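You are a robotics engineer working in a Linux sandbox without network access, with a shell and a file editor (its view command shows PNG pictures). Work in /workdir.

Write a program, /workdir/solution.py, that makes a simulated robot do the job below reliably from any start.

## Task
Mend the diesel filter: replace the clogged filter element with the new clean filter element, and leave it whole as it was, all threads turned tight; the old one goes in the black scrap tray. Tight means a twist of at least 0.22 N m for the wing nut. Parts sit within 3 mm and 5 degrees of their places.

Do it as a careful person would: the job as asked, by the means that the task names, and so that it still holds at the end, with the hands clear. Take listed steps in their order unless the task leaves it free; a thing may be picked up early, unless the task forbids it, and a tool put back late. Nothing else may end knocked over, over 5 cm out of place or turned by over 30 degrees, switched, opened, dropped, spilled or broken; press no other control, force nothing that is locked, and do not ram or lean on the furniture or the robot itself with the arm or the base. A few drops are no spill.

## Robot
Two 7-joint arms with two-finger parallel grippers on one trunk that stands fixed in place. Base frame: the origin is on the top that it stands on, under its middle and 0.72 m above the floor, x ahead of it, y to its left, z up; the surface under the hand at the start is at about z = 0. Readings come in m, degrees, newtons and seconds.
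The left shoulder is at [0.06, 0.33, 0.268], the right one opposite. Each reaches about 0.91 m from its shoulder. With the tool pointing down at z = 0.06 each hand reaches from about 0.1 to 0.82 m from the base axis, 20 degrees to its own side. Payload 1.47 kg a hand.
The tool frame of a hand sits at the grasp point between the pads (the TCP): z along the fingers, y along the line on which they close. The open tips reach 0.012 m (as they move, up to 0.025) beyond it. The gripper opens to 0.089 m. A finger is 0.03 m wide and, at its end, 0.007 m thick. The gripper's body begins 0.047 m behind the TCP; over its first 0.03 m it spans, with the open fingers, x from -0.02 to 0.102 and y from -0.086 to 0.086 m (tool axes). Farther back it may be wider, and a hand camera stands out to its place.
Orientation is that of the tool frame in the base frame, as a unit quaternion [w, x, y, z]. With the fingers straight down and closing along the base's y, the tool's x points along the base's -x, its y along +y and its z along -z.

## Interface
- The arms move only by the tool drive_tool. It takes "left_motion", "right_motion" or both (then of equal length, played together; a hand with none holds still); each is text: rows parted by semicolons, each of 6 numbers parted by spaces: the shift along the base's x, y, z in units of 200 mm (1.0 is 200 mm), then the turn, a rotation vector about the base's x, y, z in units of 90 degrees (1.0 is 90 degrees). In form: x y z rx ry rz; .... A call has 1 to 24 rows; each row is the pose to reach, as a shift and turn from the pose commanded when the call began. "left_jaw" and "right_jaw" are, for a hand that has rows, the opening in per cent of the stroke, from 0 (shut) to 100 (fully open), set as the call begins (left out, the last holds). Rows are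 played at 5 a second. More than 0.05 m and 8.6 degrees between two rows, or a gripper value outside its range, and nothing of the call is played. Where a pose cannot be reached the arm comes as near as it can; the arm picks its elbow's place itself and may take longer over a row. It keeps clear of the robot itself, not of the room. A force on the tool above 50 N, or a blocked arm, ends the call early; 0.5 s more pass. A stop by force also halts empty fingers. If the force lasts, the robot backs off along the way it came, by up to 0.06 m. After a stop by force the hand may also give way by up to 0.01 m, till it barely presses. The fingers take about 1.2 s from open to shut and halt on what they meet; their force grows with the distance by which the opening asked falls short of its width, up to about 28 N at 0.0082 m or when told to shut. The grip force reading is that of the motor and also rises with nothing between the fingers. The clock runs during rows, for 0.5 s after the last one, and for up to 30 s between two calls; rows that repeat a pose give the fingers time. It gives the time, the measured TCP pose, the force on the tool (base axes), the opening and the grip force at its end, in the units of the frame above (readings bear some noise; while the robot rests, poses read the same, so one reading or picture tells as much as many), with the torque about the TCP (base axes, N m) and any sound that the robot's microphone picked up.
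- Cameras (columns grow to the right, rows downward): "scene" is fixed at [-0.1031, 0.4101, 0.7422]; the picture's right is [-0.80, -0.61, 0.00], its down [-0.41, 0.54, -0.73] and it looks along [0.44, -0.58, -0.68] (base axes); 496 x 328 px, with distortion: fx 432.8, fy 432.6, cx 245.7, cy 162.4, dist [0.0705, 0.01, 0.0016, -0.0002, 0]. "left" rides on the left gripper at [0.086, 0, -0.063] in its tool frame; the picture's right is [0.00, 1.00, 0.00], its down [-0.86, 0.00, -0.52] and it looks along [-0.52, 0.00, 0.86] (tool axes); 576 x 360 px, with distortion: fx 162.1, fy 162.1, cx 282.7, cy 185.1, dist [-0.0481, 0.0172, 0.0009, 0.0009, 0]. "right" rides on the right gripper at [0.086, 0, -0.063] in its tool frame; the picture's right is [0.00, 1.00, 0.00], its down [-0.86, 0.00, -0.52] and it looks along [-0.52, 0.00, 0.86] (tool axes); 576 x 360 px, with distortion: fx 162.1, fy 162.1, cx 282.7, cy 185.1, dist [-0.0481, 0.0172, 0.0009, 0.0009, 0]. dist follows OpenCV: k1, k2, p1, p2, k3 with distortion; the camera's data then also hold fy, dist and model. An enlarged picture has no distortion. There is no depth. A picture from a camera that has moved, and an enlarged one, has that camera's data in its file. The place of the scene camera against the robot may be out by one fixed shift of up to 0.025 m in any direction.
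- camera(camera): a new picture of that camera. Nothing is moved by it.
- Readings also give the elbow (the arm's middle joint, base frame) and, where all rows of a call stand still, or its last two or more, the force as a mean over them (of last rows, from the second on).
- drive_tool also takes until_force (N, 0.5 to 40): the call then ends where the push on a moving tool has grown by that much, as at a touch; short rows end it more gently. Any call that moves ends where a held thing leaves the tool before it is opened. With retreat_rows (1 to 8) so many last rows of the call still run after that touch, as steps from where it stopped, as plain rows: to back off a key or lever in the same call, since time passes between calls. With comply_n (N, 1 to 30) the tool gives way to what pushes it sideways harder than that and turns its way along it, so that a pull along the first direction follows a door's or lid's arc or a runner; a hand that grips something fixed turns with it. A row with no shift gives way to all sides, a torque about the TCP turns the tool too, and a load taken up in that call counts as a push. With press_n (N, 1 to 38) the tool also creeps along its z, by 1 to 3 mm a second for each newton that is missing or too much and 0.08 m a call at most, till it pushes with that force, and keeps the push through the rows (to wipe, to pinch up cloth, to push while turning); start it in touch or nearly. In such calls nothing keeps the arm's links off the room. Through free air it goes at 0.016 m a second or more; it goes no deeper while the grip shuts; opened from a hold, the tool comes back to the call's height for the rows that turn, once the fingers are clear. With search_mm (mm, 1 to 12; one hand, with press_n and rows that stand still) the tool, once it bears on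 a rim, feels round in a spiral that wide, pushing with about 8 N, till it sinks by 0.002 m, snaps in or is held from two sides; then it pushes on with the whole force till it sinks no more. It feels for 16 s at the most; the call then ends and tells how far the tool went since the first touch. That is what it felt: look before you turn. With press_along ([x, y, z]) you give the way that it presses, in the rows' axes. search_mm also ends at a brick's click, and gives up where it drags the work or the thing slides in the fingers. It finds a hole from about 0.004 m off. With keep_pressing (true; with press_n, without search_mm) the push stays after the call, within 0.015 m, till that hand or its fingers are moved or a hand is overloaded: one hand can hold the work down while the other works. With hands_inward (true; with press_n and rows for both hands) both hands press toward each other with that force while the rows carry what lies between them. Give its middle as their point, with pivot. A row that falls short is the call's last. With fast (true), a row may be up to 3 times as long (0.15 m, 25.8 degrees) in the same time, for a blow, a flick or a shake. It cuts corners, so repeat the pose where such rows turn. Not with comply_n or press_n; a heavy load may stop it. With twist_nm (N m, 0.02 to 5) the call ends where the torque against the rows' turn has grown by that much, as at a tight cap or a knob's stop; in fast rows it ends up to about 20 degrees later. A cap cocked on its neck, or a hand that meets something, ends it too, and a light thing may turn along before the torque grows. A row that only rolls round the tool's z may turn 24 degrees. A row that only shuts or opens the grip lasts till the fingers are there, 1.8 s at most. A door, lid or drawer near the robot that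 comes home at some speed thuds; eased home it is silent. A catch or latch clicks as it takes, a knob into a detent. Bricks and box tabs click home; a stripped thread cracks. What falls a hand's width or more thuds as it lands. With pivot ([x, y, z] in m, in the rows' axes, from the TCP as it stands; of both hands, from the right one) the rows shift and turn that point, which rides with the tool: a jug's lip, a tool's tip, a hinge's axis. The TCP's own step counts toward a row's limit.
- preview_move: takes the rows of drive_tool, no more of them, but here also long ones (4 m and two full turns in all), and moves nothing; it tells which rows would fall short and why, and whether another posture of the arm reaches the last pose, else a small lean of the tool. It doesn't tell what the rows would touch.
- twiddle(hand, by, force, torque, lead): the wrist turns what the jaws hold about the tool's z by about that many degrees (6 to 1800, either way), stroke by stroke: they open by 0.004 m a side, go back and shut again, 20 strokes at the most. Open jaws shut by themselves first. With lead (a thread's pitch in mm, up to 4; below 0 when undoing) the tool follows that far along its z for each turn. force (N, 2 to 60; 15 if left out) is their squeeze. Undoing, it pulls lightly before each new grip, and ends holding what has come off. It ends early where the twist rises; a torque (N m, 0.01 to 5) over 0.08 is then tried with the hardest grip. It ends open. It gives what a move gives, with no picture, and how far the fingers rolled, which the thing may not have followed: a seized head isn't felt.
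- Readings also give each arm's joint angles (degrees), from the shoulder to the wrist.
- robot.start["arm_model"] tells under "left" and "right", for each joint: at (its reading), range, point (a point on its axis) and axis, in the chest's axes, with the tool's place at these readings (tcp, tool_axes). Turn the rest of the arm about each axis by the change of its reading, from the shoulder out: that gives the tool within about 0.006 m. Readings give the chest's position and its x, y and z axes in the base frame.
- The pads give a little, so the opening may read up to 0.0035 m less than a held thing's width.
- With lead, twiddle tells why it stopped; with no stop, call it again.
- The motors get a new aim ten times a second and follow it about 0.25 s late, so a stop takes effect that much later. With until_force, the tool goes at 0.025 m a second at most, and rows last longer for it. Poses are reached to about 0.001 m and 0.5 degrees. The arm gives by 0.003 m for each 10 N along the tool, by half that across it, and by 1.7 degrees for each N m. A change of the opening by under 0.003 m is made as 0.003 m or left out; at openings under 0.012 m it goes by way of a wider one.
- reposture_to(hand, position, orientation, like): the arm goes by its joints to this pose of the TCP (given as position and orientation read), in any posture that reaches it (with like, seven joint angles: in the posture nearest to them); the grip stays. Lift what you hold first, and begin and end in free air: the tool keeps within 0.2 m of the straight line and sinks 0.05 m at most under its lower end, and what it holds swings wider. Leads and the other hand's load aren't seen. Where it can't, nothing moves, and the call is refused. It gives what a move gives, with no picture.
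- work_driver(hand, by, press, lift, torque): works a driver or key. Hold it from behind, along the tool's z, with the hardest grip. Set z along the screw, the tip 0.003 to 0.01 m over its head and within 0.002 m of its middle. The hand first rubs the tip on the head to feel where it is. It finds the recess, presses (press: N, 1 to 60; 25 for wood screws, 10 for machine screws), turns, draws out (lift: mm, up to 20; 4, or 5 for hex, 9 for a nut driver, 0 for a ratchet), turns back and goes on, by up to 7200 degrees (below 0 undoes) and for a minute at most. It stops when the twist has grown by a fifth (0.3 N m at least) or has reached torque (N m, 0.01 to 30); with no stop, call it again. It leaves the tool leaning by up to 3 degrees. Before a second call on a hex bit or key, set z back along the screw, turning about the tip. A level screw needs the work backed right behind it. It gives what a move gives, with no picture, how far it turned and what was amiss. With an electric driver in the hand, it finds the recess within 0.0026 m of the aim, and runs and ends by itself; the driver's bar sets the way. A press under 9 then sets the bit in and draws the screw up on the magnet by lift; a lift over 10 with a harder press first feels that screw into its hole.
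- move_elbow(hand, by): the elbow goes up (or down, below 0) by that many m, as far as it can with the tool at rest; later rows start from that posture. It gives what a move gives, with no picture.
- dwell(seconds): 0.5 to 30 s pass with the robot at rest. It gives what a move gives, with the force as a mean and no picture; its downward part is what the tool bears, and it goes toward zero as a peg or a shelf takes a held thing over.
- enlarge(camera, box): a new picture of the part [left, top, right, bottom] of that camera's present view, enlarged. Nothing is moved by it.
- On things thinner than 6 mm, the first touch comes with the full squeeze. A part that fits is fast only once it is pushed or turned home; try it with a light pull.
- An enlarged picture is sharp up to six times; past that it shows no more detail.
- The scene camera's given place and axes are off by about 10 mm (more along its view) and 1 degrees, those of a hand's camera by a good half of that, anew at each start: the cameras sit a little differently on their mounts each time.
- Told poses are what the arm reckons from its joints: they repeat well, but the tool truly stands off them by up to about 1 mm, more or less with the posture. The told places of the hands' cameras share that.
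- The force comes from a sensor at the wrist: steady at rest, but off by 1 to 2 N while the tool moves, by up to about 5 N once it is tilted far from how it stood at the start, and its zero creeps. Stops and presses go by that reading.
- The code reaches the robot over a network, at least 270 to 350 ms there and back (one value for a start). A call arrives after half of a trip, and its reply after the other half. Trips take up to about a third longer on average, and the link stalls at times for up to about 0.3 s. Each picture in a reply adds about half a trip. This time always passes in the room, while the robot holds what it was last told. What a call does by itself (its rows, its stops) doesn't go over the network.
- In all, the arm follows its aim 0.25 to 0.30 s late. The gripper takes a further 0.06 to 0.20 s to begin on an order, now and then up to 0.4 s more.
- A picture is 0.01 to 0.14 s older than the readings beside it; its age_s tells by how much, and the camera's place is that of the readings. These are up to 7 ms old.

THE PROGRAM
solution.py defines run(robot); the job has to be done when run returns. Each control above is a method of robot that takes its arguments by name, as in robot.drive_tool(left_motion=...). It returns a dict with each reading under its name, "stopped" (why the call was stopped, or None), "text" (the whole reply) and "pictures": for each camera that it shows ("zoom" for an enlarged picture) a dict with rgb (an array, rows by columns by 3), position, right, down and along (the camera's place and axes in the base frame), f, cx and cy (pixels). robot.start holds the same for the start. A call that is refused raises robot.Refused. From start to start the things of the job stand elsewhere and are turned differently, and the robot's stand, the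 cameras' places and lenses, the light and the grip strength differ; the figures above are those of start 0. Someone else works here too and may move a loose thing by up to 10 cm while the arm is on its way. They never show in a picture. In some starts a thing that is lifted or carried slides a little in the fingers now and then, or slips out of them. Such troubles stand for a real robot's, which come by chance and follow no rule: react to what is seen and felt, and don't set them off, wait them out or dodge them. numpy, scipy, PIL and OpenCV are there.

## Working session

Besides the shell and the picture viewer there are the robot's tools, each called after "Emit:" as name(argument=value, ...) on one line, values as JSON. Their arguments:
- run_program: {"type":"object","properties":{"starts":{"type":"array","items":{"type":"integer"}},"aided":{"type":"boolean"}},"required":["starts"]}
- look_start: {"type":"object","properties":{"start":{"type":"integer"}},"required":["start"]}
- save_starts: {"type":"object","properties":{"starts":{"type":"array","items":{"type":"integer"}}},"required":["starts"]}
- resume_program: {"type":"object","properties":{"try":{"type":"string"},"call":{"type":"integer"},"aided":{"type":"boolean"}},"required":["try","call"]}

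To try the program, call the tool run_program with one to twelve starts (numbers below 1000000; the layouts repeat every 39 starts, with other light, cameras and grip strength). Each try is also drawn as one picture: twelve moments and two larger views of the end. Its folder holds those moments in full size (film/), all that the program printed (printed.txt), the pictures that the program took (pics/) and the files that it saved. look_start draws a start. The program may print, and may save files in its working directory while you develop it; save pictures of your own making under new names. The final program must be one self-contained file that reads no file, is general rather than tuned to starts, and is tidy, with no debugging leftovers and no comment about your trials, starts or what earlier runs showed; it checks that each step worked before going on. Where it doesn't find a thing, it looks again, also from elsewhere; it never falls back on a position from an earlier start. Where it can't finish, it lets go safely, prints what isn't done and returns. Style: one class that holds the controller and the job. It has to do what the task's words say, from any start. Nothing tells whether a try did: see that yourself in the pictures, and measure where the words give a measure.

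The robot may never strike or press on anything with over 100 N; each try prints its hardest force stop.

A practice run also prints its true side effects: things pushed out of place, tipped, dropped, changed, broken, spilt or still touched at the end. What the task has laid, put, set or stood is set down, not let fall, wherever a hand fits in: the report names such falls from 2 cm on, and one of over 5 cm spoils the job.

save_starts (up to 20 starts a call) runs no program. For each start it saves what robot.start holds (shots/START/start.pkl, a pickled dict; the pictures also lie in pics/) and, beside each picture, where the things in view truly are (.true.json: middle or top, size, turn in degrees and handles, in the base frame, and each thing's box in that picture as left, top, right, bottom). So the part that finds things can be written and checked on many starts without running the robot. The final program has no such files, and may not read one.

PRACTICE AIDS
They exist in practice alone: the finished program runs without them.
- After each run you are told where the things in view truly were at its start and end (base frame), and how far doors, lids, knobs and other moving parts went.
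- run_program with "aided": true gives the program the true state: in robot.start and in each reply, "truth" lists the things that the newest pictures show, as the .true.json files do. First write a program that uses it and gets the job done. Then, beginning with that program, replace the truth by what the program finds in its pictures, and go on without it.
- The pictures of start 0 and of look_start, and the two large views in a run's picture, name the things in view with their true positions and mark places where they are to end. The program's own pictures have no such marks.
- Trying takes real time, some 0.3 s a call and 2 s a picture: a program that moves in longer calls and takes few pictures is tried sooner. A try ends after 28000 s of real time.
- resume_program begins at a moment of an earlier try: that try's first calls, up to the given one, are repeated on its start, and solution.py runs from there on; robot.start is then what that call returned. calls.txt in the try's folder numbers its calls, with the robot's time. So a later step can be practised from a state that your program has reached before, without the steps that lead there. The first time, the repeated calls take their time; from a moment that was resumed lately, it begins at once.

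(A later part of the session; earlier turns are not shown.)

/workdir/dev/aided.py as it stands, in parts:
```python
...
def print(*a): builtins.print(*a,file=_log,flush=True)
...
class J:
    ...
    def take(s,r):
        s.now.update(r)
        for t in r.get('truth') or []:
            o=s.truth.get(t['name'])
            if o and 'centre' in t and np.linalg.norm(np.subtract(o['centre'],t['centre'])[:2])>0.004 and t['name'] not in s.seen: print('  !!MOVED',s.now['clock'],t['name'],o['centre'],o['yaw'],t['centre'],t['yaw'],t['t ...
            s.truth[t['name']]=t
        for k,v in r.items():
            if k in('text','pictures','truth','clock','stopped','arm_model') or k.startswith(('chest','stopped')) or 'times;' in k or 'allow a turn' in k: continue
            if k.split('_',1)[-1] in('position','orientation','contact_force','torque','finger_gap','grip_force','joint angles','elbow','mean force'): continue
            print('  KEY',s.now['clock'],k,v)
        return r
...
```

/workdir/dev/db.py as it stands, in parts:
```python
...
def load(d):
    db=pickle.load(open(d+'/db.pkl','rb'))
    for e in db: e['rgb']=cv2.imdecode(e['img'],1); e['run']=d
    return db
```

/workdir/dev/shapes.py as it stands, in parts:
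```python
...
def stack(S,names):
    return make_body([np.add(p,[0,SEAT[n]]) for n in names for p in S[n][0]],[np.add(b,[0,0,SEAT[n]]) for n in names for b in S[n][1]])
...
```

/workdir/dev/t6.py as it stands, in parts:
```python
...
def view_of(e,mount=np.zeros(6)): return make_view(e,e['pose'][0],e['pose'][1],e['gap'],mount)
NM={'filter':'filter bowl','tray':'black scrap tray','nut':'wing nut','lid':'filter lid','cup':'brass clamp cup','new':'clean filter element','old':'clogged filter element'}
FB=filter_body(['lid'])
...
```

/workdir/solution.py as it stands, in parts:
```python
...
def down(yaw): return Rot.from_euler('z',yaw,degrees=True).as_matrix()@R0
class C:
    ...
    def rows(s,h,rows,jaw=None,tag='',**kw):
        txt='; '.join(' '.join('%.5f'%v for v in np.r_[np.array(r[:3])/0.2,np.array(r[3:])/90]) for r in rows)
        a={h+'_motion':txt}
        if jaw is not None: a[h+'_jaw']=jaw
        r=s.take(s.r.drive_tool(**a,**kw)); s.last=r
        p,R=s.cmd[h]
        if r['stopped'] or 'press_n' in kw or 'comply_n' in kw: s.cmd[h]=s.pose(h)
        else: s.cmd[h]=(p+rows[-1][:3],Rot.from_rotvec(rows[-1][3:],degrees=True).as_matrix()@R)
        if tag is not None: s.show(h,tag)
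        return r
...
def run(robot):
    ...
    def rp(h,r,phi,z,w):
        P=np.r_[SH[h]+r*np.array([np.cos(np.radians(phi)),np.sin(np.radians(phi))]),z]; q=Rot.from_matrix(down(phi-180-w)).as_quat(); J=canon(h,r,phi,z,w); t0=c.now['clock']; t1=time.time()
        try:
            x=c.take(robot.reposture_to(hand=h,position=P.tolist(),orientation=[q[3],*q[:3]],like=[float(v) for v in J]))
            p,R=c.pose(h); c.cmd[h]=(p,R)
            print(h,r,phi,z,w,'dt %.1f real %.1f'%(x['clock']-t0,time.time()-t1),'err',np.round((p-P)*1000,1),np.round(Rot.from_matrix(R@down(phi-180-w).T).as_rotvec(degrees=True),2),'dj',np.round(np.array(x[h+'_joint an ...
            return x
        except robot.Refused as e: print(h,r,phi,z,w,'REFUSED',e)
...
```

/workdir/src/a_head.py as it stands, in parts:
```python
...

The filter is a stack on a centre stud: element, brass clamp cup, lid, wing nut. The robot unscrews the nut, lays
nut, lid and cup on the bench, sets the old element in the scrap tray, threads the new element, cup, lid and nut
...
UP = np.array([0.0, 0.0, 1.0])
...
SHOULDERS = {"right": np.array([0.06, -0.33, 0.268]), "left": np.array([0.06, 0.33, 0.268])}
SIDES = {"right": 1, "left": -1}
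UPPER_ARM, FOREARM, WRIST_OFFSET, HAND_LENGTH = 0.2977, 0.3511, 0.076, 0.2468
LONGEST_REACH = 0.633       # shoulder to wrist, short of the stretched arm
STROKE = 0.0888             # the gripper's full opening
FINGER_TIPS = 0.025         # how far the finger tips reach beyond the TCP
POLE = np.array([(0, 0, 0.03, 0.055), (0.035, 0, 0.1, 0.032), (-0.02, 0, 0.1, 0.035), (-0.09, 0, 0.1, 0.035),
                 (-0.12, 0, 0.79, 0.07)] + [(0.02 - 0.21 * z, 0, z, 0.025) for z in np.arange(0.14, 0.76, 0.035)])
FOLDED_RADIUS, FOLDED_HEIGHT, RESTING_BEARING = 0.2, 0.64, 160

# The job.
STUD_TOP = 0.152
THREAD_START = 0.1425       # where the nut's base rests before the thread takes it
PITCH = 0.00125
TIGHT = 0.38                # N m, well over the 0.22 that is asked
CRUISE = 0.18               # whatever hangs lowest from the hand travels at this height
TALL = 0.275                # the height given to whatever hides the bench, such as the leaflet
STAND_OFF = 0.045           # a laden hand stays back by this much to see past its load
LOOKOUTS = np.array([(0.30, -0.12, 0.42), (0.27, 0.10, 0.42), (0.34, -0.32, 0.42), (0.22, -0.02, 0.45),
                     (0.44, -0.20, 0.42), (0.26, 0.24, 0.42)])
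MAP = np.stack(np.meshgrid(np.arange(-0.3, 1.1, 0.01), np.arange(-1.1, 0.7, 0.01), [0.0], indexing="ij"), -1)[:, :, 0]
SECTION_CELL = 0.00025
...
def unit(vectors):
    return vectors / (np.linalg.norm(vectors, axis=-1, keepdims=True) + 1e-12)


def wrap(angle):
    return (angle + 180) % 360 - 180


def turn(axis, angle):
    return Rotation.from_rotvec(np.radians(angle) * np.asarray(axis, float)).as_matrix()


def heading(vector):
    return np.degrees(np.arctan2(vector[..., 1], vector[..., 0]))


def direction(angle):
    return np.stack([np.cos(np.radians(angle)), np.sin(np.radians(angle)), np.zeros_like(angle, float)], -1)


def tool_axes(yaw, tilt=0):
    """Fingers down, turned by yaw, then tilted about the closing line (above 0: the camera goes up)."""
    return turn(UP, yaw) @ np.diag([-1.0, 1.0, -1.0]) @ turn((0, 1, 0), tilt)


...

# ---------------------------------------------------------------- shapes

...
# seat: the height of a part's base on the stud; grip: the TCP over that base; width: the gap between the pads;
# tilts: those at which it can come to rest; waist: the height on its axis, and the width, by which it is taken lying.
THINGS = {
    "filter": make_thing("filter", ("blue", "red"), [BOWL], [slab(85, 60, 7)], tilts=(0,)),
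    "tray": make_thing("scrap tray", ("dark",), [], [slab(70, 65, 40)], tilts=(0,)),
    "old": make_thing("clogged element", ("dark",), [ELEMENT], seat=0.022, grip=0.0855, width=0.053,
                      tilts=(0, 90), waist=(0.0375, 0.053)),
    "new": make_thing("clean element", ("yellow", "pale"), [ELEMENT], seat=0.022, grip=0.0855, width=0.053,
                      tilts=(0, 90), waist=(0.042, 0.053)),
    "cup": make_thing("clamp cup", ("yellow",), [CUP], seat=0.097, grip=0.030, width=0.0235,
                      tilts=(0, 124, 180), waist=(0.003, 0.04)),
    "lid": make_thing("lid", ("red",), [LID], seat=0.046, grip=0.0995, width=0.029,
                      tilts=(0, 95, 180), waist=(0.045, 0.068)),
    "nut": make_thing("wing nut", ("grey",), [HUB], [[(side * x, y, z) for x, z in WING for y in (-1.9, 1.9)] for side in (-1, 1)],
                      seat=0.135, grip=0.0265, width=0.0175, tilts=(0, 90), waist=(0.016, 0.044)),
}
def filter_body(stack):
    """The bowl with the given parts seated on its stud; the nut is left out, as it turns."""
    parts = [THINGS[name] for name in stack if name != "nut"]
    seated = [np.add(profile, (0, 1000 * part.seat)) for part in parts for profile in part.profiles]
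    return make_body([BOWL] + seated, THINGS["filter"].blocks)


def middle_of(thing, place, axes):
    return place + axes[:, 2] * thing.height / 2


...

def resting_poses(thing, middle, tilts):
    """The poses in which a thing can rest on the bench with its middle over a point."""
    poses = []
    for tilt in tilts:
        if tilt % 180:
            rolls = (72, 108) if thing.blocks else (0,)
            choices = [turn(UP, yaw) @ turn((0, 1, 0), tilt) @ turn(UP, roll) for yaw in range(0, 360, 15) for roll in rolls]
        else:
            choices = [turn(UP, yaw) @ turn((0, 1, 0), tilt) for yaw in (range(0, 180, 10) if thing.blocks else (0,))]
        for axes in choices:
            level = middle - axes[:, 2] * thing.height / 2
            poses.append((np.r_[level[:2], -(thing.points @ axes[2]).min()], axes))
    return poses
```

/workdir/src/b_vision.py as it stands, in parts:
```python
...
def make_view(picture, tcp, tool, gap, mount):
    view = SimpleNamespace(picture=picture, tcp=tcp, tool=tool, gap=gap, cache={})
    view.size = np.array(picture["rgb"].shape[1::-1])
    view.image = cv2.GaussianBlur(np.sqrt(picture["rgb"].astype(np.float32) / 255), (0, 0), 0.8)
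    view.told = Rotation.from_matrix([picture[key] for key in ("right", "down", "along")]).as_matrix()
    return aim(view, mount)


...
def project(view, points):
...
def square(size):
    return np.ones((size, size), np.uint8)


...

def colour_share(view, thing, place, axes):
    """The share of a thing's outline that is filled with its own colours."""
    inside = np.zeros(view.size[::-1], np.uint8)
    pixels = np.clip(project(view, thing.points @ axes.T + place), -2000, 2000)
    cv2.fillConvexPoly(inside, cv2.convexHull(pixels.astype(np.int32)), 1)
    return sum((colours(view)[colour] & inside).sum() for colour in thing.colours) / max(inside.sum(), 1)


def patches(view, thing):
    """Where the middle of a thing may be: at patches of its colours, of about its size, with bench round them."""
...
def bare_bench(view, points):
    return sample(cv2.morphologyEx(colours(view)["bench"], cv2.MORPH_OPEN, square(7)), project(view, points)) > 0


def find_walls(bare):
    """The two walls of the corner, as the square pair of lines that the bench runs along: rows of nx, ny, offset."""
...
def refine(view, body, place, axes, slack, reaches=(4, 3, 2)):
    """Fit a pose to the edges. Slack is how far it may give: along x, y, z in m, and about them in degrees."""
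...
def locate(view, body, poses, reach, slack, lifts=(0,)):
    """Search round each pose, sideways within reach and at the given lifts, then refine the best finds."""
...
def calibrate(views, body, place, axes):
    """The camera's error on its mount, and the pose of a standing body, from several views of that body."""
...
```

```bash
cd /workdir && grep -E "inhand|grip|LOST|STOP" runs/013_start5/log.txt | cut -c1-150 | head -50; grep -B3 -A12 LOST runs/01[23]*/log.txt | cut -c1-260 | head -60; python3 -c "
import pickle
s=pickle.load(open('shots/0/start.pkl','rb'))
print([k for k in s])
for h in ('left','right'):
    m=s['arm_model'][h]
    print(m)
print({k:v for k,v in s['pictures']['right'].items() if k!='rgb'})
"
```

```text
   inhand lifted nut [1.1 0.1 0.3] 1 0.0168
   inhand down nut [0.4 0.2 0.4] 0 0.0168
grip lid t=207 p=[196.8 -139.2 145.4] y=-125.3 F=[0.6 -0.6 0.9] Tz=0.02 gap=0.0284 j=[ 16. -11.] 
   inhand grip lid [-0.2 -0.6 -0.6] 0 0.0284
   inhand lifted lid [ 0.2 -0.8  0.1] 0 0.0284
   inhand down lid [-0.3 -0.4 -0.1] 1 0.0284
grip cup t=239 p=[196.3 -138.5 128.5] y=-125.7 F=[0.0 0.1 0.2] Tz=0.01 gap=0.0228 j=[ 17. -10.] 
   inhand grip cup [-0.6 -0.1  0.5] 0 0.0228
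   inhand lifted cup [-0.3 -0.8  0.9] 1 0.0228
   inhand down cup [-0.5 -0.4  0.3] 1 0.0228
grip old t=271 p=[196.5 -138.8 107.6] y=-125.5 F=[0.1 0.4 0.6] Tz=0.01 gap=0.054 j=[ 19. -12.] 
   inhand grip old [-0.5 -0.3 -0.4] 0 0.054
   inhand lifted old [-0.1 -0.7  0.3] 0 0.054
   inhand down old [-0.4 -0.6  0.5] 0 0.054
grip new t=308 p=[215.5 30.3 85.8] y=-113.4 F=[-0.4 0.0 0.6] Tz=0.01 gap=0.0536 j=[28.  0.] 
   inhand grip new [-0.5 -0.5 -0.2] 0 0.0536
   inhand put new [ 0.6 -0.9  0.2] 0 0.0536
   inhand on new [ 0.5 -0.4 -0.1] 0 0.0536
grip cup t=354 p=[339.4 49.7 30.6] y=-136.4 F=[0.0 -0.1 0.5] Tz=0.01 gap=0.0228 j=[20. 18.] 
   inhand grip cup [ 0.8  0.3 -0.4] 0 0.0228
   inhand put cup [ 0.6 -0.3 -1.5] 0 0.0228
   inhand on cup [ 1.2 -0.4 -0.5] 0 0.0228
grip lid t=407 p=[360.5 -139.2 99.3] y=-147.6 F=[0.2 -0.4 0.3] Tz=0.0 gap=0.0284 j=[11. -2.] 
   inhand grip lid [-0.5 -0.3 -0.7] 0 0.0284
   inhand put lid [ 0.9 -0.   0.3] 0 0.0284
   inhand on lid [ 0.7  0.1 -0.7] 0 0.0284
grip nut t=451 p=[331.4 -49.6 27.2] y=-155.9 F=[0.0 0.2 0.3] Tz=0.01 gap=0.0181 j=[24. 28.] 
   inhand grip nut [-0.2 -0.6 -0.3] 0 0.0181
   inhand put nut [-0.2  0.1  0.6] 0 0.0181
   inhand on nut [-0.  -0.3  0.4] 0 0.0181
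runs/013_start13/log.txt-  !!MOVED 170.0 filter bowl [0.229, -0.253, 0.076] -61.0 [0.181, -0.101, 0.077] -83.0 1
runs/013_start13/log.txt-  !!MOVED 170.0 filter lid [0.229, -0.253, 0.091] -61.0 [0.181, -0.101, 0.092] -84.0 1
runs/013_start13/log.txt-  KEY 170.0 stops so far 2, the hardest at 62 N
runs/013_start13/log.txt:LOST     t=170 p=[180.0 -98.5 201.1] y=-88.1 F=[-1.1 -0.9 -1.5] Tz=0.01 gap=0.0032 j=[ 11. -37.] 
runs/013_start13/log.txt-  KEY 172.9 stops so far 2, the hardest at 62 N
runs/013_start13/log.txt-  KEY 174.1 stops so far 2, the hardest at 62 N
runs/013_start13/log.txt-  STOP 174.1 stopped in row 1 (right hand): the held thing left the tool; the commanded pose is now the measured one
runs/013_start13/log.txt-    filter bowl [0.181, -0.102, 0.076] -83.0 0
runs/013_start13/log.txt-    clean filter element [0.347, -0.135, 0.038] -58.0 0
runs/013_start13/log.txt-    filter lid [0.181, -0.102, 0.091] -84.0 0
runs/013_start13/log.txt-    wing nut [0.181, -0.102, 0.153] 90.0 0
runs/013_start13/log.txt-    scrap None -54.0 None
runs/013_start13/log.txt-    leaflet [0.532, -0.014, 0.133] -25.0 0
runs/013_start13/log.txt-    black scrap tray [0.467, -0.313, 0.02] -54.0 0
--
runs/013_start14/log.txt-   inhand lifted nut [0.5 0.7 0.2] 0 0.0168
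runs/013_start14/log.txt-  KEY 188.4 heard thud
runs/013_start14/log.txt-  STOP 188.4 stopped in row 4 (right hand): the held thing left the tool; the commanded pose is now the measured one
runs/013_start14/log.txt:LOST     t=188 p=[329.8 -40.2 114.4] y=127.0 F=[0.4 0.5 -0.1] Tz=0.0 gap=0.0 j=[26. 98.] stopped in row 4 (right hand): the held thing left the tool; the commanded pose is now the measured one
runs/013_start14/log.txt-    filter bowl [0.277, 0.112, 0.076] -146.0 0
runs/013_start14/log.txt-    clean filter element [0.187, 0.334, 0.038] -49.0 0
runs/013_start14/log.txt-    filter lid [0.277, 0.112, 0.091] -146.0 0
runs/013_start14/log.txt-    wing nut [0.267, -0.007, 0.009] -119.0 90
runs/013_start14/log.txt-    scrap None -71.0 None
runs/013_start14/log.txt-    leaflet [0.551, -0.018, 0.133] -77.0 0
runs/013_start14/log.txt-    black scrap tray [0.124, -0.154, 0.02] -71.0 0
['stopped', 'text', 'clock', 'left_position', 'left_orientation', 'left_contact_force', 'left_torque', 'left_finger_gap', 'left_grip_force', 'left_joint angles', 'left_elbow', 'right_position', 'right_orientation', 'right_contact_force', 'right_torque', 'right_finger_gap', 'right_grip_force', 'right_joint angles', 'right_elbow', 'chest position', 'chest axes', 'pictures', 'arm_model']
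{'at': [75.49, -31.37, -31.45, 112.44, -15.82, 94.87, -133.43], 'range': [[-175.0, 175.0], [-116.0, 118.0], [-175.0, 175.0], [-3.0, 181.0], [-175.0, 175.0], [-95.0, 178.0], [-175.0, 175.0]], 'point': [[0.06, 0.33, 0.0], [0.06, 0.33, 0.0], [0.0218, 0.4777, 0.2502], [0.0579, 0.4475, 0.2735], [0.3036, 0.2189, 0.3768], [0.3036, 0.2189, 0.3768], [0.3559, 0.1637, 0.2797]], 'axis': [[0.0, 0.0, -1.0], [0.9681, 0.2505, 0.0], [0.1304, -0.504, -0.8538], [0.7142, 0.645, -0.2716], [-0.6854, 0.7233, -0.0845], [0.7259, 0.6878, -0.0001], [0.0003, -0.0002, 1.0]], 'slides': [False, False, False, False, False, False, False], 'tcp': [0.3558, 0.1638, 0.13], 'tool_axes': [[-1.0, -0.0005, 0.0003], [-0.0005, 1.0, 0.0002], [-0.0003, 0.0002, -1.0]]}
{'at': [61.74, -24.23, -22.43, 110.66, -9.04, 91.9, -139.22], 'range': [[-175.0, 175.0], [-116.0, 118.0], [-175.0, 175.0], [-3.0, 181.0], [-175.0, 175.0], [-95.0, 178.0], [-175.0, 175.0]], 'point': [[0.06, -0.33, 0.0], [0.06, -0.33, 0.0], [0.0031, -0.4359, 0.2672], [0.0417, -0.4064, 0.2871], [0.3067, -0.1935, 0.375], [0.3067, -0.1935, 0.375], [0.3643, -0.1439, 0.278]], 'axis': [[0.0, 0.0, 1.0], [-0.8808, 0.4734, 0.0], [-0.1943, -0.3615, 0.9119], [-0.6495, 0.744, 0.1566], [0.7564, 0.6533, 0.0333], [-0.6536, 0.7568, -0.0004], [0.0003, -0.0002, -1.0]], 'slides': [False, False, False, False, False, False, False], 'tcp': [0.3643, -0.1439, 0.1282], 'tool_axes': [[-1.0, -0.0006, -0.0003], [-0.0006, 1.0, -0.0002], [0.0003, -0.0002, -1.0]]}
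{'position': array([ 0.278 , -0.1432,  0.4584]), 'right': array([-2.e-04,  1.e+00,  1.e-03]), 'down': array([ 8.559e-01, -3.000e-04,  5.170e-01]), 'along': array([ 0.517 ,  0.001 , -0.8559]), 'f': 162.1, 'cx': 282.7, 'cy': 185.1, 'fy': 162.1, 'dist': array([-0.0481,  0.0172,  0.0009,  0.0009,  0.    ]), 'model': 'radial', 'age_s': 0.103}
```

```bash
cd /workdir && cp -r src src_v0 && python3 - <<'EOF'
s=open('src/a_head.py').read()
a=s.index('def tool_axes'); b=s.index('# ---------------------------------------------------------------- shapes')
new='''def stances_at(places, yaws, tilt=0):
    """A stance is a pose of the tool: x, y, z, yaw and tilt. These are all that join the places with the yaws."""
    return np.array([[*place, yaw, tilt] for place in np.atleast_2d(places) for yaw in yaws], float)


def tool_axes(stances):
    """Fingers down, turned by the yaw, then tilted about the closing line (above 0: the camera goes up)."""
    return Rotation.from_euler("ZY", stances[..., 3:] + (0, 180), degrees=True).as_matrix()


def shifted(stance, shift):
    return stance + np.r_[shift, 0, 0]


def drawn_back(stance, distance):
    return shifted(stance, -distance * tool_axes(stance)[:, 2])


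def roll_at(hand, stances):
    """The roll of the wrist; it is 0 where the camera stands on the side away from the shoulder."""
    return wrap(heading(stances[..., :3] - SHOULDERS[hand]) - 180 - stances[..., 3])


def yaw_at(hand, place, roll):
    return heading(place - SHOULDERS[hand]) - 180 - roll


def polar_stance(hand, radius, bearing, height):
    """A stance given from the shoulder, its bearing counted toward the other arm, with no roll."""
    bearing *= SIDES[hand]
    return np.r_[(SHOULDERS[hand] + radius * direction(bearing))[:2], height, bearing - 180, 0]


def arm_plane(hand, stances):
    """The arm's bearing, and its elbow and wrist (out, up) in the upright plane through the shoulder."""
    along = tool_axes(stances)[..., 2]
    flange = stances[..., :3] - HAND_LENGTH * along - SHOULDERS[hand]
    out = direction(heading(flange))
    wrist = flange - WRIST_OFFSET * unit(np.cross(np.cross(out, UP), along))
    wrist = np.stack([np.sum(wrist * out, -1), wrist[..., 2]], -1)
    span = np.linalg.norm(wrist, axis=-1)
    cosine = (UPPER_ARM ** 2 + span ** 2 - FOREARM ** 2) / (2 * UPPER_ARM * span)
    lean = np.arctan2(wrist[..., 0], wrist[..., 1]) - np.arccos(np.clip(cosine, -1, 1))
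    return heading(flange), UPPER_ARM * np.stack([np.sin(lean), np.cos(lean)], -1), wrist


def upright_joints(hand, stance):
    """The joint angles for a fingers-down stance with the whole arm in one upright plane."""
    bearing, elbow, wrist = arm_plane(hand, stance)
    shoulder = np.degrees(np.arctan2(*elbow)) - 10.2
    forearm = np.degrees(np.arctan2(*(wrist - elbow))) + 12.8
    side = SIDES[hand]
    return np.array([side * bearing, shoulder, 0, forearm - shoulder, 0, 180 - forearm, side * roll_at(hand, stance)])


def arm_balls(hand, stances):
    """Balls (x, y, z, radius) that cover the arm, for each stance: the first five stay near the shoulder."""
    bearing, elbow, wrist = arm_plane(hand, stances)
    out, aside = direction(bearing), direction(bearing - 90 * SIDES[hand])
    origin = 0 * elbow
    forearm = wrist - elbow
    joints = [(origin - (0, 0.21), 0, 0.06), (origin - (0, 0.11), 0, 0.05), (origin, 0, 0.06), (origin, -0.085, 0.052),
              (0.3 * elbow, -0.06, 0.05), (0.65 * elbow, 0, 0.06), (elbow, 0, 0.052), (elbow, 0.075, 0.05),
              (elbow + 0.4 * forearm, 0.01, 0.06), (elbow + 0.75 * forearm, 0.055, 0.045), (wrist, 0.075, 0.04),
              (wrist, 0, 0.045)]
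    return np.stack([np.c_[SHOULDERS[hand] + at[:, :1] * out + at[:, 1:] * UP + offset * aside, np.full(len(at), radius)]
                     for at, offset, radius in joints], 1)


def hand_balls(stances, gap, load=()):
    """Balls that cover the gripper, its camera and its load, for each stance: the first eight are clear of the tips."""
    finger = [(0.02, -0.11, 0.042), (0.045 + gap / 4, -0.055, 0.022), (gap / 2 + 0.012, -0.022, 0.018),
              (gap / 2 + 0.005, 0.008, 0.016)]
    balls = np.array([(0.086, 0, -0.066, 0.02), (0.06, 0, -0.11, 0.016), (0, 0, -0.18, 0.047), (0, 0, -0.25, 0.047),
                      *[(0, side * y, z, radius) for y, z, radius in finger for side in (-1, 1)], *load])
    centres = stances[:, None, :3] + np.einsum("nij,bj->nbi", tool_axes(stances), balls[:, :3])
    return np.dstack([centres, np.broadcast_to(balls[:, 3], centres.shape[:2])])


def gaps_to_balls(balls, others):
    """For each stance, the least gap between its balls and the others."""
    apart = np.linalg.norm(balls[..., :, None, :3] - others[..., None, :, :3], axis=-1)
    return (apart - balls[..., :, None, 3] - others[..., None, :, 3]).min((-1, -2))


def gaps_to_posts(balls, posts):
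    """For each stance, the least gap between its balls and upright posts (x, y, radius, top)."""
    aside = np.hypot(balls[..., :1] - posts[:, 0], balls[..., 1:2] - posts[:, 1]) - posts[:, 2]
    above = balls[..., 2:3] - posts[:, 3]
    apart = np.hypot(np.maximum(aside, 0), np.maximum(above, 0)) + np.minimum(np.maximum(aside, above), 0)
    return (apart - balls[..., 3:]).min((-1, -2), initial=1)


def within_reach(hand, stances):
    """The stances, drawn in toward the shoulder where the arm could not stretch so far."""
    bearing, _, wrist = arm_plane(hand, stances)
    excess = wrist[:, 0] - np.sqrt(np.maximum(LONGEST_REACH ** 2 - wrist[:, 1] ** 2, 0))
    return np.c_[stances[:, :3] - np.maximum(excess, 0)[:, None] * direction(bearing), stances[:, 3:]]


def route(hand, start, goal, height, swing):
    """Three legs of stances: up, across and down. Across runs straight (swing 0) or round the shoulder (swing 1)."""
    ends = np.array([start, goal])
    outs = ends[:, :3] - SHOULDERS[hand]
    radius, bearing = np.linspace(*np.c_[np.hypot(outs[:, 0], outs[:, 1]), heading(outs)], 20).T
    across = np.linspace(start, goal, 20)
    across[:, :3] += swing * (SHOULDERS[hand] + radius[:, None] * direction(bearing) - across[:, :3])
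    across[:, 2] = height
    return [within_reach(hand, leg) for leg in (np.linspace(start, across[0], 8), across, np.linspace(across[-1], goal, 8))]


def spaced(stances, step):
    """Stances along a way, no more than a step and 7.5 degrees apart; the first is left out."""
    moves = np.diff(stances, axis=0)
    sizes = np.maximum(np.linalg.norm(moves[:, :3], axis=1) / step, np.linalg.norm(moves[:, 3:], axis=1) / 7.5)
    progress = np.r_[0, np.cumsum(sizes)]
    marks = np.linspace(0, progress[-1], int(progress[-1]) + 2)[1:]
    return np.stack([np.interp(marks, progress, column) for column in stances.T], 1)


'''
s=s[:a]+new+s[b:]
s=s.replace('''LONGEST_REACH = 0.633       # shoulder to wrist, short of the stretched arm
''','''SHORTEST_REACH, LONGEST_REACH = 0.135, 0.633    # shoulder to wrist
LARGEST_ROLL = 150
ROW_UNITS = np.array([0.2] * 3 + [90] * 3)
''')
s=s.replace('''FOLDED_RADIUS, FOLDED_HEIGHT, RESTING_BEARING = 0.2, 0.64, 160
''','''FOLDING = [(0.3, 40, 0.42), (0.2, 65, 0.63), (0.2, 160, 0.63)]    # radius, bearing, height: from ready to at rest
''')
s=s.replace('''STAND_OFF = 0.045 ''','''ROOMY = 0.035               # more clearance than this is no better
LARGEST_TILT = 60
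NUT_GAP = 0.058             # the open fingers pass the wings
TRIES = 5
STAND_OFF = 0.045 ''')
s=s.replace('''# tilts: those at which it can come to rest; waist: the height on its axis, and the width, by which it is taken lying.''','''# tilts: those at which it can come to rest; waist: where on its axis it is taken when it has fallen over, its width
# there, and the tilt of the tool for that.''')
s=s.replace("waist=(0.0375, 0.053)","waist=(0.0375, 0.053, 0)").replace("waist=(0.042, 0.053)","waist=(0.055, 0.053, -30)").replace("waist=(0.003, 0.04)","waist=(0.003, 0.04, -15)").replace("waist=(0.045, 0.068)","waist=(0.088, 0.029, -30)").replace("waist=(0.016, 0.044)","waist=(0.016, 0.044, -15)")
a=s.index('def middle_of'); b=s.index('def resting_poses')
s=s[:a]+'''def make_pose(place, axes):
    return SimpleNamespace(place=place, axes=axes)


def middle_of(thing, pose):
    return pose.place + pose.axes[:, 2] * thing.height / 2


def points_of(thing, pose):
    return thing.points @ pose.axes.T + pose.place


def is_upright(pose):
    return pose.axes[2, 2] > 0.96


def posts_of(thing, pose):
    """Upright posts (x, y, radius, top) that cover a thing."""
    middle, points = middle_of(thing, pose)[:2], points_of(thing, pose)
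    if thing is THINGS["filter"]:
        return [(*middle, thing.radius, 0.035), (*middle, 0.04, 0.165)]
    return [(*middle, np.linalg.norm(points[:, :2] - middle, axis=1).max(), points[:, 2].max())]


def grasps(thing, pose):
    """The stances in which a part can be taken, and its width between the pads."""
    axis = pose.axes[:, 2]
    if is_upright(pose):
        yaws = heading(pose.axes[:, 0]) + (np.array([0, 180]) if thing.blocks else np.arange(0, 360, 10))
        return stances_at(pose.place + thing.grip * axis, yaws), thing.width
    height, width, tilt = thing.waist
    yaws = np.arange(0, 360, 10) if axis[2] < -0.96 else heading(axis) + np.array([180] if tilt else [0, 180])
    stances = stances_at(pose.place + height * axis, yaws, tilt)
    cosine, sine = direction(abs(tilt))[:2]
    back = (0.002 + 0.015 * sine - stances[0, 2]) / cosine + FINGER_TIPS - 0.003
    return np.array([drawn_back(stance, max(back, 0)) for stance in stances]), width


'''+s[b:]
open('src/a_head.py','w').write(s)
s=open('src/b_vision.py').read()
s=s.replace('''def colour_share(view, thing, place, axes):''','''def colour_share(view, thing, pose):''').replace("project(view, thing.points @ axes.T + place), -2000","project(view, points_of(thing, pose)), -2000")
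open('src/b_vision.py','w').write(s)
EOF
cat > src/c_job.py <<'EOF'
# ---------------------------------------------------------------- the robot at its job

class Mechanic:
    """Works with one arm at a time, the other folded away. A step that fails raises RuntimeError and is tried again."""

    def __init__(self, robot):
        self.robot = robot
        self.readings = dict(robot.start)
        self.hand = "right"
        self.lenses = {}                # a whole view of each hand's camera, to aim enlargements with
        self.mounts = {}                # each camera's error on its mount, once it is measured
        self.walls = np.zeros((0, 3))
        self.bare = np.zeros(MAP.shape[:2], bool)
        self.tall = []                  # posts that stand for whatever else is on the bench
        self.found = {}                 # the poses of the things that are not in the hand
        self.stack = ["old", "cup", "lid", "nut"]
        self.load = None                # what the hand holds: its name, and its pose in the tool's frame

    # ------------------------------------------------------------ readings

    def call(self, control, **arguments):
        try:
            reply = getattr(self.robot, control)(**arguments)
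        except self.robot.Refused as refusal:
            raise RuntimeError(f"{control} was refused: {refusal}") from refusal
        self.readings.update(reply)
        return reply

    def reading(self, name):
        return np.array(self.readings[f"{self.hand}_{name}"])

    @property
    def tcp(self):
        return self.reading("position")

    @property
    def tool(self):
        return Rotation.from_quat(np.roll(self.reading("orientation"), -1)).as_matrix()

    @property
    def gap(self):
        return float(self.reading("finger_gap"))

    @property
    def stance(self):
        """The present stance; its yaw runs on beyond half a turn as the wrist's joint does."""
        tool = self.tool
        yaw = yaw_at(self.hand, self.tcp, SIDES[self.hand] * self.reading("joint angles")[6])
        yaw += wrap(heading(tool[:, 1]) - 90 - yaw)
        return np.r_[self.tcp, yaw, np.degrees(np.arctan2(tool[2, 0], -tool[2, 2]))]

    @property
    def held(self):
        """The pose of the load in the base frame."""
        return make_pose(self.tcp + self.tool @ self.load.place, self.tool @ self.load.axes)

    def twist(self):
        """The torque with which the nut holds back against tightening, as a mean of several readings."""
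        return np.mean([self.call("dwell", seconds=0.5)[f"{self.hand}_torque"][2] for _ in range(5)])

    # ------------------------------------------------------------ moving

    def drive(self, rows, gap=None, **options):
        """Play rows of shifts and turns; True if the touch or twist that was asked for has ended them."""
        options[f"{self.hand}_motion"] = "; ".join(" ".join(f"{x:.5f}" for x in row / ROW_UNITS) for row in rows)
        if gap is not None:
            options[f"{self.hand}_jaw"] = 100 * min(float(gap) / STROKE, 1)
        reply = self.call("drive_tool", **options)
        stopped = reply["stopped"] or ""
        if self.load and ("left the tool" in stopped or self.gap < 0.002):
            label, self.load = THINGS[self.load.name].label, None
            raise RuntimeError(f"the {label} has slipped from the fingers")
        if any("out of reach" in key for key in reply):
            raise RuntimeError("the arm could not follow its way")
        if stopped and "asked" not in stopped:
            raise RuntimeError(stopped)
        return bool(stopped)

    def set_jaws(self, gap):
        self.drive(np.zeros((2, 6)), gap)

    def follow(self, stances, step=0.035, gap=None, **options):
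        """Move through one or more stances; True if a touch has ended the move."""
        stances = spaced(np.vstack([self.stance, stances]), step)
        for part in np.array_split(stances, 1 + (len(stances) - 1) // 22):
            turns = Rotation.from_matrix(tool_axes(part) @ self.tool.T).as_rotvec(degrees=True)
            rows = np.c_[part[:, :3] - self.tcp, turns]
            if self.drive([*rows, rows[-1]], gap, **options):
                return True
        return False

    def feel(self, stance, force=3):
        """Move slowly toward a stance; True if something is touched on the way."""
        return self.follow(stance, 0.003, until_force=force)

    def settle(self, stance):
        for _ in range(3):
            if np.linalg.norm(self.tcp - stance[:3]) > 0.00025:
                self.follow(stance)

    def spin(self, angle, step, rise=0, gap=None, **options):
        """Turn the tool about the upright by rows of that step; True if a twist has ended the turn."""
        count = int(abs(angle) / step) + 1
        rows = np.linspace(np.zeros(6), (0, 0, rise, 0, 0, angle), count + 1)[1:]
        return self.drive(rows, gap, **options)

    def cruising_height(self):
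        hang = np.linalg.norm(points_of(THINGS[self.load.name], self.load), axis=1).max() if self.load else 0
        return CRUISE + max(hang, FINGER_TIPS)

    def rise(self, height=0):
        top = self.stance
        top[2] = max(top[2], height, self.cruising_height())
        self.follow(within_reach(self.hand, np.linspace(self.stance, top, 8)), 0.02)

    def travel(self, goal, gap=None):
        """Go to a stance over the tops of things, by the route that has most room."""
        start = self.stance
        goal = np.r_[goal[:3], yaw_at(self.hand, goal[:3], roll_at(self.hand, goal)), goal[4]]
        height = max(start[2], goal[2], self.cruising_height())
        routes = [route(self.hand, start, goal, height + lift, swing) for lift in (0, 0.06, 0.12) for swing in (1, 0, 2)]

        def crowding(legs):
            room = self.clearance(self.hand, np.vstack(legs)[4:-4], max(self.gap, gap or 0), reach=False)
            return np.sum(np.maximum(ROOMY - 0.01 - room, 0) ** 2).round(5)

        legs = [leg for leg in min(routes, key=crowding) if np.any(np.ptp(leg, axis=0) > (0.002, 0.002, 0.002, 1, 1))]
        for leg in legs:
            self.follow(leg[1:], gap=gap if leg is legs[-1] else None)
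        if gap is not None and abs(self.gap - min(gap, STROKE)) > 0.004:
            self.set_jaws(gap)

    def swing_through(self, stops):
        for stop in stops:
            stance = polar_stance(self.hand, *stop)
            orientation = np.roll(Rotation.from_matrix(tool_axes(stance)).as_quat(), 1)
            self.call("reposture_to", hand=self.hand, position=stance[:3].tolist(), orientation=orientation.tolist(),
                      like=upright_joints(self.hand, stance).tolist())
            if np.linalg.norm(self.tcp - stance[:3]) > 0.02:
                raise RuntimeError(f"the {self.hand} arm has not reached its posture")

    def use(self, hand):
        """Fold the working arm away and bring out the other, unless it is the one that is wanted."""
        if hand != self.hand:
            self.rise(FOLDING[0][2])
            self.swing_through(FOLDING)
            self.hand = hand
            self.swing_through(FOLDING[-2::-1])

    # ------------------------------------------------------------ room to move

    def clearance(self, hand, stances, gap, ignore=(), reach=True):
        """For each stance, the least gap from the arm and its load to anything that it must not touch."""
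        load = []
        if self.load:
            thing = THINGS[self.load.name]
            load = [(*middle_of(thing, self.load), max(thing.radius, thing.height / 2) + 0.005)]
        arm, grip = arm_balls(hand, stances), hand_balls(stances, gap, load)
        balls = np.concatenate([arm[:, 5:], grip], 1)
        other = "left" if hand == "right" else "right"
        rest = polar_stance(other, *FOLDING[-1])[None]
        posts = self.tall + [post for name, pose in self.found.items() if name not in [*ignore, *self.stack]
                             for post in posts_of(THINGS[name], pose)]
        gaps = [gaps_to_posts(balls, np.reshape(posts, (-1, 4))),
                gaps_to_balls(balls, np.vstack([POLE, arm_balls(other, rest)[0], hand_balls(rest, STROKE)[0]])),
                gaps_to_balls(np.concatenate([arm[:, -2:], grip], 1), arm[:, :5]) + 0.01,
                (self.walls[:, 2] - balls[..., :2] @ self.walls[:, :2].T - balls[..., 3:]).min((1, 2)),
                (balls[:, :15, 2] - balls[:, :15, 3]).min(1) + 0.01]
        if reach:
            span = np.linalg.norm(arm_plane(hand, stances)[2], axis=1)
            gaps += [span - SHORTEST_REACH, LONGEST_REACH - span]
        return np.min(gaps, 0)

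    def easiest(self, hand, stances, gap, ignore=(), costs=None):
        """The stance with most room, there and on the way down to it, and its merit. Costs decide between equals."""
        rolls = abs(roll_at(hand, stances))
        room = np.minimum(*(self.clearance(hand, stances + (0, 0, lift, 0, 0), gap, ignore) for lift in (0, 0.05)))
        merits = np.minimum(room, ROOMY) - (rolls > LARGEST_ROLL) - (rolls * 5e-5 if costs is None else costs)
        best = stances[merits.argmax()]
        return np.r_[best[:3], yaw_at(hand, best[:3], roll_at(hand, best)), best[4]], merits.max()

    def stroke_middle(self, hand):
        """The roll round which the hand has most room to wind the nut, and that room."""
        place = self.found["filter"].place + (THINGS["nut"].seat + THINGS["nut"].grip) * UP
        rolls = np.arange(-LARGEST_ROLL, LARGEST_ROLL + 1, 15)
        room = self.clearance(hand, stances_at(place, yaw_at(hand, place, rolls)), NUT_GAP, ["filter"])
        rooms = {middle: min(room[abs(rolls - middle) <= 120].min(), ROOMY) for middle in (0, 15, -15, 30, -30)}
        return max(rooms.items(), key=lambda item: item[1])

    def stud_stances(self, name):
        place = self.found["filter"].place + (THINGS[name].seat + THINGS[name].grip) * UP
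        return stances_at(place, range(0, 360, 10))

    def tray_stances(self, tcp_height):
        tray = self.found["tray"]
        offsets = np.array([(x, y, 0) for x in (0, -0.02, 0.02) for y in (0, -0.02, 0.02)])
        return stances_at(tray.place + offsets @ tray.axes.T + tcp_height * UP, range(0, 360, 15))

    def choose_hand(self, name, to_stud):
        """Take the hand that has most room for moving a part; the working one as long as it has enough."""
        thing = THINGS[name]
        gap = thing.width + 0.02

        def merit(hand):
            merits = []
            if name in self.stack or to_stud:
                merits.append(self.easiest(hand, self.stud_stances(name), gap, ["filter"])[1])
                merits.append(self.stroke_middle(hand)[1] if name == "nut" else ROOMY)
            if name not in self.stack:
                merits.append(self.easiest(hand, grasps(thing, self.found[name])[0], gap, [name])[1])
            if name == "old":
                merits.append(self.easiest(hand, self.tray_stances(thing.grip), gap, ["tray"])[1])
            return min(merits) + 0.015 * (hand == self.hand)

        self.use(max(SIDES, key=merit))
        if self.hand not in self.mounts:
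            self.calibrate_camera()

    def free_spots(self):
        """Points on the bare bench with room round them, the best first."""
        normals = self.walls[:, :2].T
        near_side = np.min([shoulder[:2] @ normals for shoulder in SHOULDERS.values()], 0)
        reach = np.linalg.norm((MAP - SHOULDERS[self.hand])[..., :2], axis=-1)
        usable = (MAP[..., :2] @ normals > near_side + 0.07).all(-1) & (MAP[..., 0] > 0.13) & (abs(reach - 0.4) < 0.17)
        points = MAP[usable]
        room = 0.01 * cv2.distanceTransform(self.bare.astype(np.uint8), cv2.DIST_L2, 5)[usable] + 0.02
        for name, pose in self.found.items():
            x, y, radius, _ = posts_of(THINGS[name], pose)[0]
            room = np.minimum(room, np.hypot(points[:, 0] - x, points[:, 1] - y) - radius)
        merits = np.minimum(room, 0.1) - 0.1 * np.linalg.norm(points - self.found["filter"].place, axis=1)
        spots = []
        for index in np.argsort(-merits):
            if room[index] > 0.06 and all(np.linalg.norm(points[index] - spot) > 0.035 for spot in spots):
                spots.append(points[index])
                if len(spots) == 12:
                    break
        if not spots:
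            raise RuntimeError("there is no free spot on the bench")
        return np.array(spots)

    # ------------------------------------------------------------ looking

    def look(self, point=None, size=0):
        """A view from the working hand: the whole of it, or enlarged to a field of that size round a point."""
        if point is None:
            picture = self.call("camera", camera=self.hand)["pictures"][self.hand]
        else:
            lens = self.lenses[self.hand]
            point = lens.tcp + lens.tool @ ((point - self.tcp) @ self.tool)
            share = np.clip(size * lens.picture["f"] / max((point - lens.eye) @ lens.axes[2], 0.02) / lens.size[1], 0.17, 1)
            corner = np.clip(project(lens, point) - share * lens.size / 2, 0, (1 - share) * lens.size)
            box = np.r_[corner, corner + share * lens.size].round().astype(int).tolist()
            picture = self.call("enlarge", camera=self.hand, box=box)["pictures"]["zoom"]
        return make_view(picture, self.tcp, self.tool, self.gap, self.mounts.get(self.hand, np.zeros(6)))

    def fit(self, view, name, poses, reach):
        """The pose in which the view shows a thing at rest, near one of the given poses; None if it does not."""
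        thing = THINGS[name]
        body = filter_body(self.stack) if name == "filter" else thing.body
        standing = name in ("filter", "tray")
        fit = locate(view, body, poses, reach, (0.02, 0.02, 0 if standing else 0.005, 0, 0, 6))
        lowest = points_of(thing, fit)[:, 2].min()
        if not standing and abs(lowest) < 0.002:
            fit = refine(view, body, fit.place - lowest * UP, fit.axes, (0.005, 0.005, 0, 0, 0, 3))
        return fit if self.convincing(view, name, fit) else None

    def convincing(self, view, name, fit):
        return fit.score > 0.33 and colour_share(view, THINGS[name], fit) > 0.25

    def recognise(self, view, name):
        """Look closely at whatever may be the thing in a whole view, and note the best fit."""
        thing = THINGS[name]
        fits = []
        for _, point in patches(view, thing)[:4]:
            close = self.look(point, 2 * max(thing.radius, thing.height / 2) + 0.08)
            fits += [self.fit(close, name, resting_poses(thing, point, [tilt]), 0.05 if thing.radius > 0.025 else 0.025)
                     for tilt in thing.tilts]
            if any(fit and fit.score > 0.55 for fit in fits):
                break
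        if any(fits):
            self.found[name] = max(filter(None, fits), key=lambda fit: fit.score)

    def search(self, *names, least_views=0):
        """Look over the bench from one place after another until the things are found."""
        for count, place in enumerate(LOOKOUTS):
            missing = [name for name in names if name not in self.found]
            if not missing and count >= least_views:
                return
            stance = within_reach(self.hand, stances_at(place, [180]))
            if self.clearance(self.hand, stance, self.gap, reach=False)[0] > 0.02:
                self.travel(stance[0])
                view = self.look()
                self.bare |= bare_bench(view, MAP)
                for name in missing:
                    self.recognise(view, name)
        for name in names:
            if name not in self.found:
                raise RuntimeError(f"the {THINGS[name].label} is not to be seen")

    def survey(self):
        """Find the things of the job, and take whatever else hides the bench for an obstacle."""
        self.search("filter", "new", "tray", least_views=3)
        hidden = ~self.bare & (MAP[..., :2] @ self.walls[:, :2].T < self.walls[:, 2] - 0.03).all(-1) & (MAP[..., 0] > 0.2)
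        for name, pose in self.found.items():
            hidden &= np.linalg.norm(MAP - pose.place, axis=-1) > THINGS[name].radius + 0.03
        hidden = cv2.morphologyEx(hidden.astype(np.uint8), cv2.MORPH_OPEN, square(7))
        inner = cv2.erode(hidden, square(3))[::2, ::2] > 0
        self.tall = [(x, y, 0.02, TALL) for x, y, _ in MAP[::2, ::2][inner] if np.hypot(x, y) < 0.7]

    def see_again(self, name):
        """Measure a thing that is in view afresh, and return the view. Fails where it is no longer there."""
        thing, pose = THINGS[name], self.found.pop(name)
        if name == "filter":
            view = self.look(pose.place + 0.11 * UP, 0.11)
        else:
            view = self.look(middle_of(thing, pose), 2 * max(thing.radius, thing.height / 2) + 0.035)
        poses = [(pose.place, turn(UP, angle) @ pose.axes) for angle in ((0, -8, 8) if thing.blocks else (0,))]
        fit = self.fit(view, name, poses, 0.02)
        if not fit:
            raise RuntimeError(f"the {thing.label} is not where it was")
        self.found[name] = fit
        return view

    def see_on_stud(self, name):
        """Measure the filter afresh, and the pose in which a part sits on its stud; None if it is not there."""
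        view = self.see_again("filter")
        thing, stud = THINGS[name], self.found["filter"]
        poses = [(stud.place + thing.seat * UP, turn(UP, yaw) @ stud.axes) for yaw in range(0, 180 if thing.blocks else 1, 10)]
        fit = locate(view, thing.body, poses, 0, (0, 0, 0.005, 0, 0, 6), np.arange(0, 0.012, 0.001))
        return fit if self.convincing(view, name, fit) else None

    def calibrate_camera(self):
        """Measure how the working hand's camera sits on its mount, from several views of the filter."""
        stud, views = self.found["filter"], []
        middle = self.stroke_middle(self.hand)[0]
        for back, aside, height, roll in CALIBRATION:
            stance = stances_at(stud.place + height * UP, [yaw_at(self.hand, stud.place, middle + roll)])[0]
            stance = within_reach(self.hand, shifted(stance, -tool_axes(stance) @ (back, aside, 0))[None])
            if self.clearance(self.hand, stance, NUT_GAP, ["filter"], reach=False)[0] > 0.005:
                self.travel(stance[0], NUT_GAP)
                views.append(self.look(stud.place + 0.1 * UP, 0.15))
        if len(views) < 3:
            raise RuntimeError("there is no room to look at the filter")
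        del self.found["filter"]
        mount, fit = calibrate(views, filter_body(self.stack), stud.place, stud.axes)
        if fit.score < 0.35:
            raise RuntimeError("the views of the filter do not agree")
        self.mounts[self.hand], self.found["filter"] = mount, fit

    def see_load(self, may_have_slid=True):
        """Measure how the upright load sits in the fingers."""
        thing, pose = THINGS[self.load.name], self.held
        view = self.look(middle_of(thing, pose), max(2 * thing.radius, thing.height) + 0.015)
        if may_have_slid:
            fit = locate(view, thing.body, [(pose.place, pose.axes)], 0, (0, 0, 0.005, 0, 0, 0), np.arange(-0.014, 0.005, 0.001))
            if abs(fit.place[2] - pose.place[2]) > 0.0012:
                pose = fit
        fit = locate(view, thing.body, [(pose.place, pose.axes)], 0.003, (0.003, 0.003, 0, 0, 0, 10))
        if self.convincing(view, self.load.name, fit):
            self.load.place, self.load.axes = (fit.place - self.tcp) @ self.tool, self.tool.T @ fit.axes

    # ------------------------------------------------------------ handling parts

    def carrying(self, points, yaws, tilt=0):
        """The stances that bring the load's axis over each point, with its lowest part at the point's height."""
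        stances = stances_at(points, yaws, tilt)
        axes = tool_axes(stances)
        lowest = (points_of(THINGS[self.load.name], self.load) @ axes[0, 2]).min()
        stances[:, :3] -= np.c_[(axes @ self.load.place)[:, :2], np.full(len(stances), lowest)]
        return stances

    def hover(self, stance):
        """Bring the laden hand over a stance, a little back from it so that the camera sees what lies below."""
        back = -STAND_OFF * tool_axes(stance)[:, 0] * (1, 1, 0)
        options = np.array([shifted(stance, share * back + (self.cruising_height() - stance[2]) * UP) for share in (1, 0)])
        self.travel(options[int(self.clearance(self.hand, options, self.gap, ["filter"], reach=False)[0] < 0.01)])

    def shut_on(self, width):
        self.set_jaws(0)
        if abs(self.gap - width) > 0.005:
            raise RuntimeError("the fingers have missed their hold")

    def take_over(self, name, pose):
        """Note that the fingers hold a part that lay in that pose."""
        self.load = SimpleNamespace(name=name, place=(pose.place - self.tcp) @ self.tool, axes=self.tool.T @ pose.axes)
        self.found.pop(name, None)
        if name in self.stack:
            self.stack.remove(name)
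        if is_upright(pose):
            self.see_load(may_have_slid=False)

    def let_go(self):
        """Open the fingers and return the pose in which the load is left."""
        pose, self.load = self.held, None
        self.set_jaws(self.gap + 0.02)
        return pose

    def grip_at(self, stance, width):
        self.follow(drawn_back(stance, 0.035))
        if self.feel(stance):
            raise RuntimeError("the open fingers have met something")
        self.settle(stance)
        self.shut_on(width)

    def over_stud(self, name):
        """Bring the open hand over the stud, ready for a part, and return the part's pose there or None."""
        gap = NUT_GAP if name == "nut" else THINGS[name].width + 0.02
        stance, _ = self.easiest(self.hand, self.stud_stances(name), gap, ["filter"])
        stance[2] = self.cruising_height()
        self.travel(stance, gap)
        return self.see_on_stud(name)

    def lift_from_stud(self, name):
        thing, pose = THINGS[name], self.over_stud(name)
        if not pose:
            raise RuntimeError(f"the {thing.label} is not on the stud")
        if pose.place[2] < thing.seat + 0.002:
            pose.place[2] = thing.seat
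        self.grip_at(np.r_[pose.place + thing.grip * UP, self.stance[3], 0], thing.width)
        self.take_over(name, pose)
        if self.feel(shifted(self.stance, 0.015 * UP), 10):
            self.let_go()
            self.stack.append(name)
            raise RuntimeError(f"the {thing.label} does not come off")
        self.rise()

    def pick_up(self, name):
        """Take a part from the bench."""
        thing = THINGS[name]
        for again in (False, True):
            stances, width = grasps(thing, self.found[name])
            costs = abs(wrap(stances[:, 3] - self.stance[3])) * 1e-3 if again else None
            stance, merit = self.easiest(self.hand, stances, width + 0.025, [name], costs)
            if merit < -0.03:
                raise RuntimeError(f"there is no room to take the {thing.label}")
            if not again:
                self.travel(drawn_back(stance, 0.045), width + 0.025)
                self.see_again(name)
        self.grip_at(stance, width)
        self.take_over(name, self.found[name])
        self.follow(shifted(self.stance, 0.02 * UP), 0.01)

    def set_down(self, stance):
        """Lower the load until it touches down near that stance, let go, draw back and see that it stands there."""
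        name = self.load.name
        stance[3] = self.stance[3] + wrap(stance[3] - self.stance[3])
        self.travel(shifted(stance, 0.05 * UP))
        self.follow(shifted(stance, 0.02 * UP), 0.015)
        if not self.feel(shifted(stance, -0.008 * UP), 2.5) or self.tcp[2] > stance[2] + 0.016:
            self.rise()
            raise RuntimeError(f"the {THINGS[name].label} does not touch down where it should")
        slid = (self.tcp[2] - stance[2]) * UP
        pose = self.let_go()
        self.found[name] = make_pose(pose.place - slid, pose.axes)
        if is_upright(pose):
            self.found[name] = make_pose(pose.place - slid, turn(UP, heading(pose.axes[:, 0])))
        self.follow(drawn_back(self.stance, 0.045), 0.02)
        self.see_again(name)

    def set_aside(self):
        """Stand the load on a free spot of the bench, as near upright as the wrist can tilt it."""
        axis = self.load.axes[:, 2]
        tilt = min(np.degrees(np.arctan2(axis[0], -axis[2])) % 360, LARGEST_TILT) if -axis[2] < 0.96 else 0
        spots, yaws = self.free_spots(), np.arange(0, 360, 20)
        stances = self.carrying(spots, yaws, tilt)
        costs = abs(roll_at(self.hand, stances)) * (5e-4 if tilt else 5e-5) + np.repeat(np.arange(len(spots)), len(yaws)) * 5e-4
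        stance, _ = self.easiest(self.hand, stances, self.gap + 0.025, costs=costs)
        self.set_down(stance)

    def set_in_tray(self):
        for again in (False, True):
            tray = self.found["tray"]
            stances = self.tray_stances(0.004)
            stances = self.carrying(stances[::24, :3], stances[:24, 3])
            costs = 0.2 * np.linalg.norm(stances[:, :2] - tray.place[:2], axis=1) + abs(roll_at(self.hand, stances)) * 5e-5
            stance, _ = self.easiest(self.hand, stances, self.gap + 0.02, ["tray"], costs)
            if not again:
                self.hover(stance)
                self.see_again("tray")
        self.set_down(stance)

    def lies_in_tray(self, name):
        tray = self.found["tray"]
        return np.all(abs((middle_of(THINGS[name], self.found[name]) - tray.place) @ tray.axes) < (0.06, 0.06, 0.05))

    def slip_on_stud(self):
        """Lower the load over the stud until it rests on its seat, or the nut on the start of the thread."""
        name = self.load.name
        thing, stud = THINGS[name], self.found["filter"]
        seat = THREAD_START if name == "nut" else thing.seat
        if name == "nut":
            yaw = yaw_at(self.hand, stud.place, self.stroke_middle(self.hand)[0] - 90)
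        else:
            stances = self.stud_stances(name)
            as_before = self.stance[3] + heading(stud.axes[:, 0]) - heading(self.held.axes[:, 0])
            stances[:, 3] += as_before
            yaw = self.easiest(self.hand, stances, self.gap + 0.02, ["filter"], abs(wrap(stances[:, 3] - as_before)) * 5e-5)[0][3]
        self.hover(self.carrying(stud.place, [yaw])[0])
        yaw = self.stance[3] + wrap(yaw - self.stance[3])
        self.see_again("filter")
        self.see_load()
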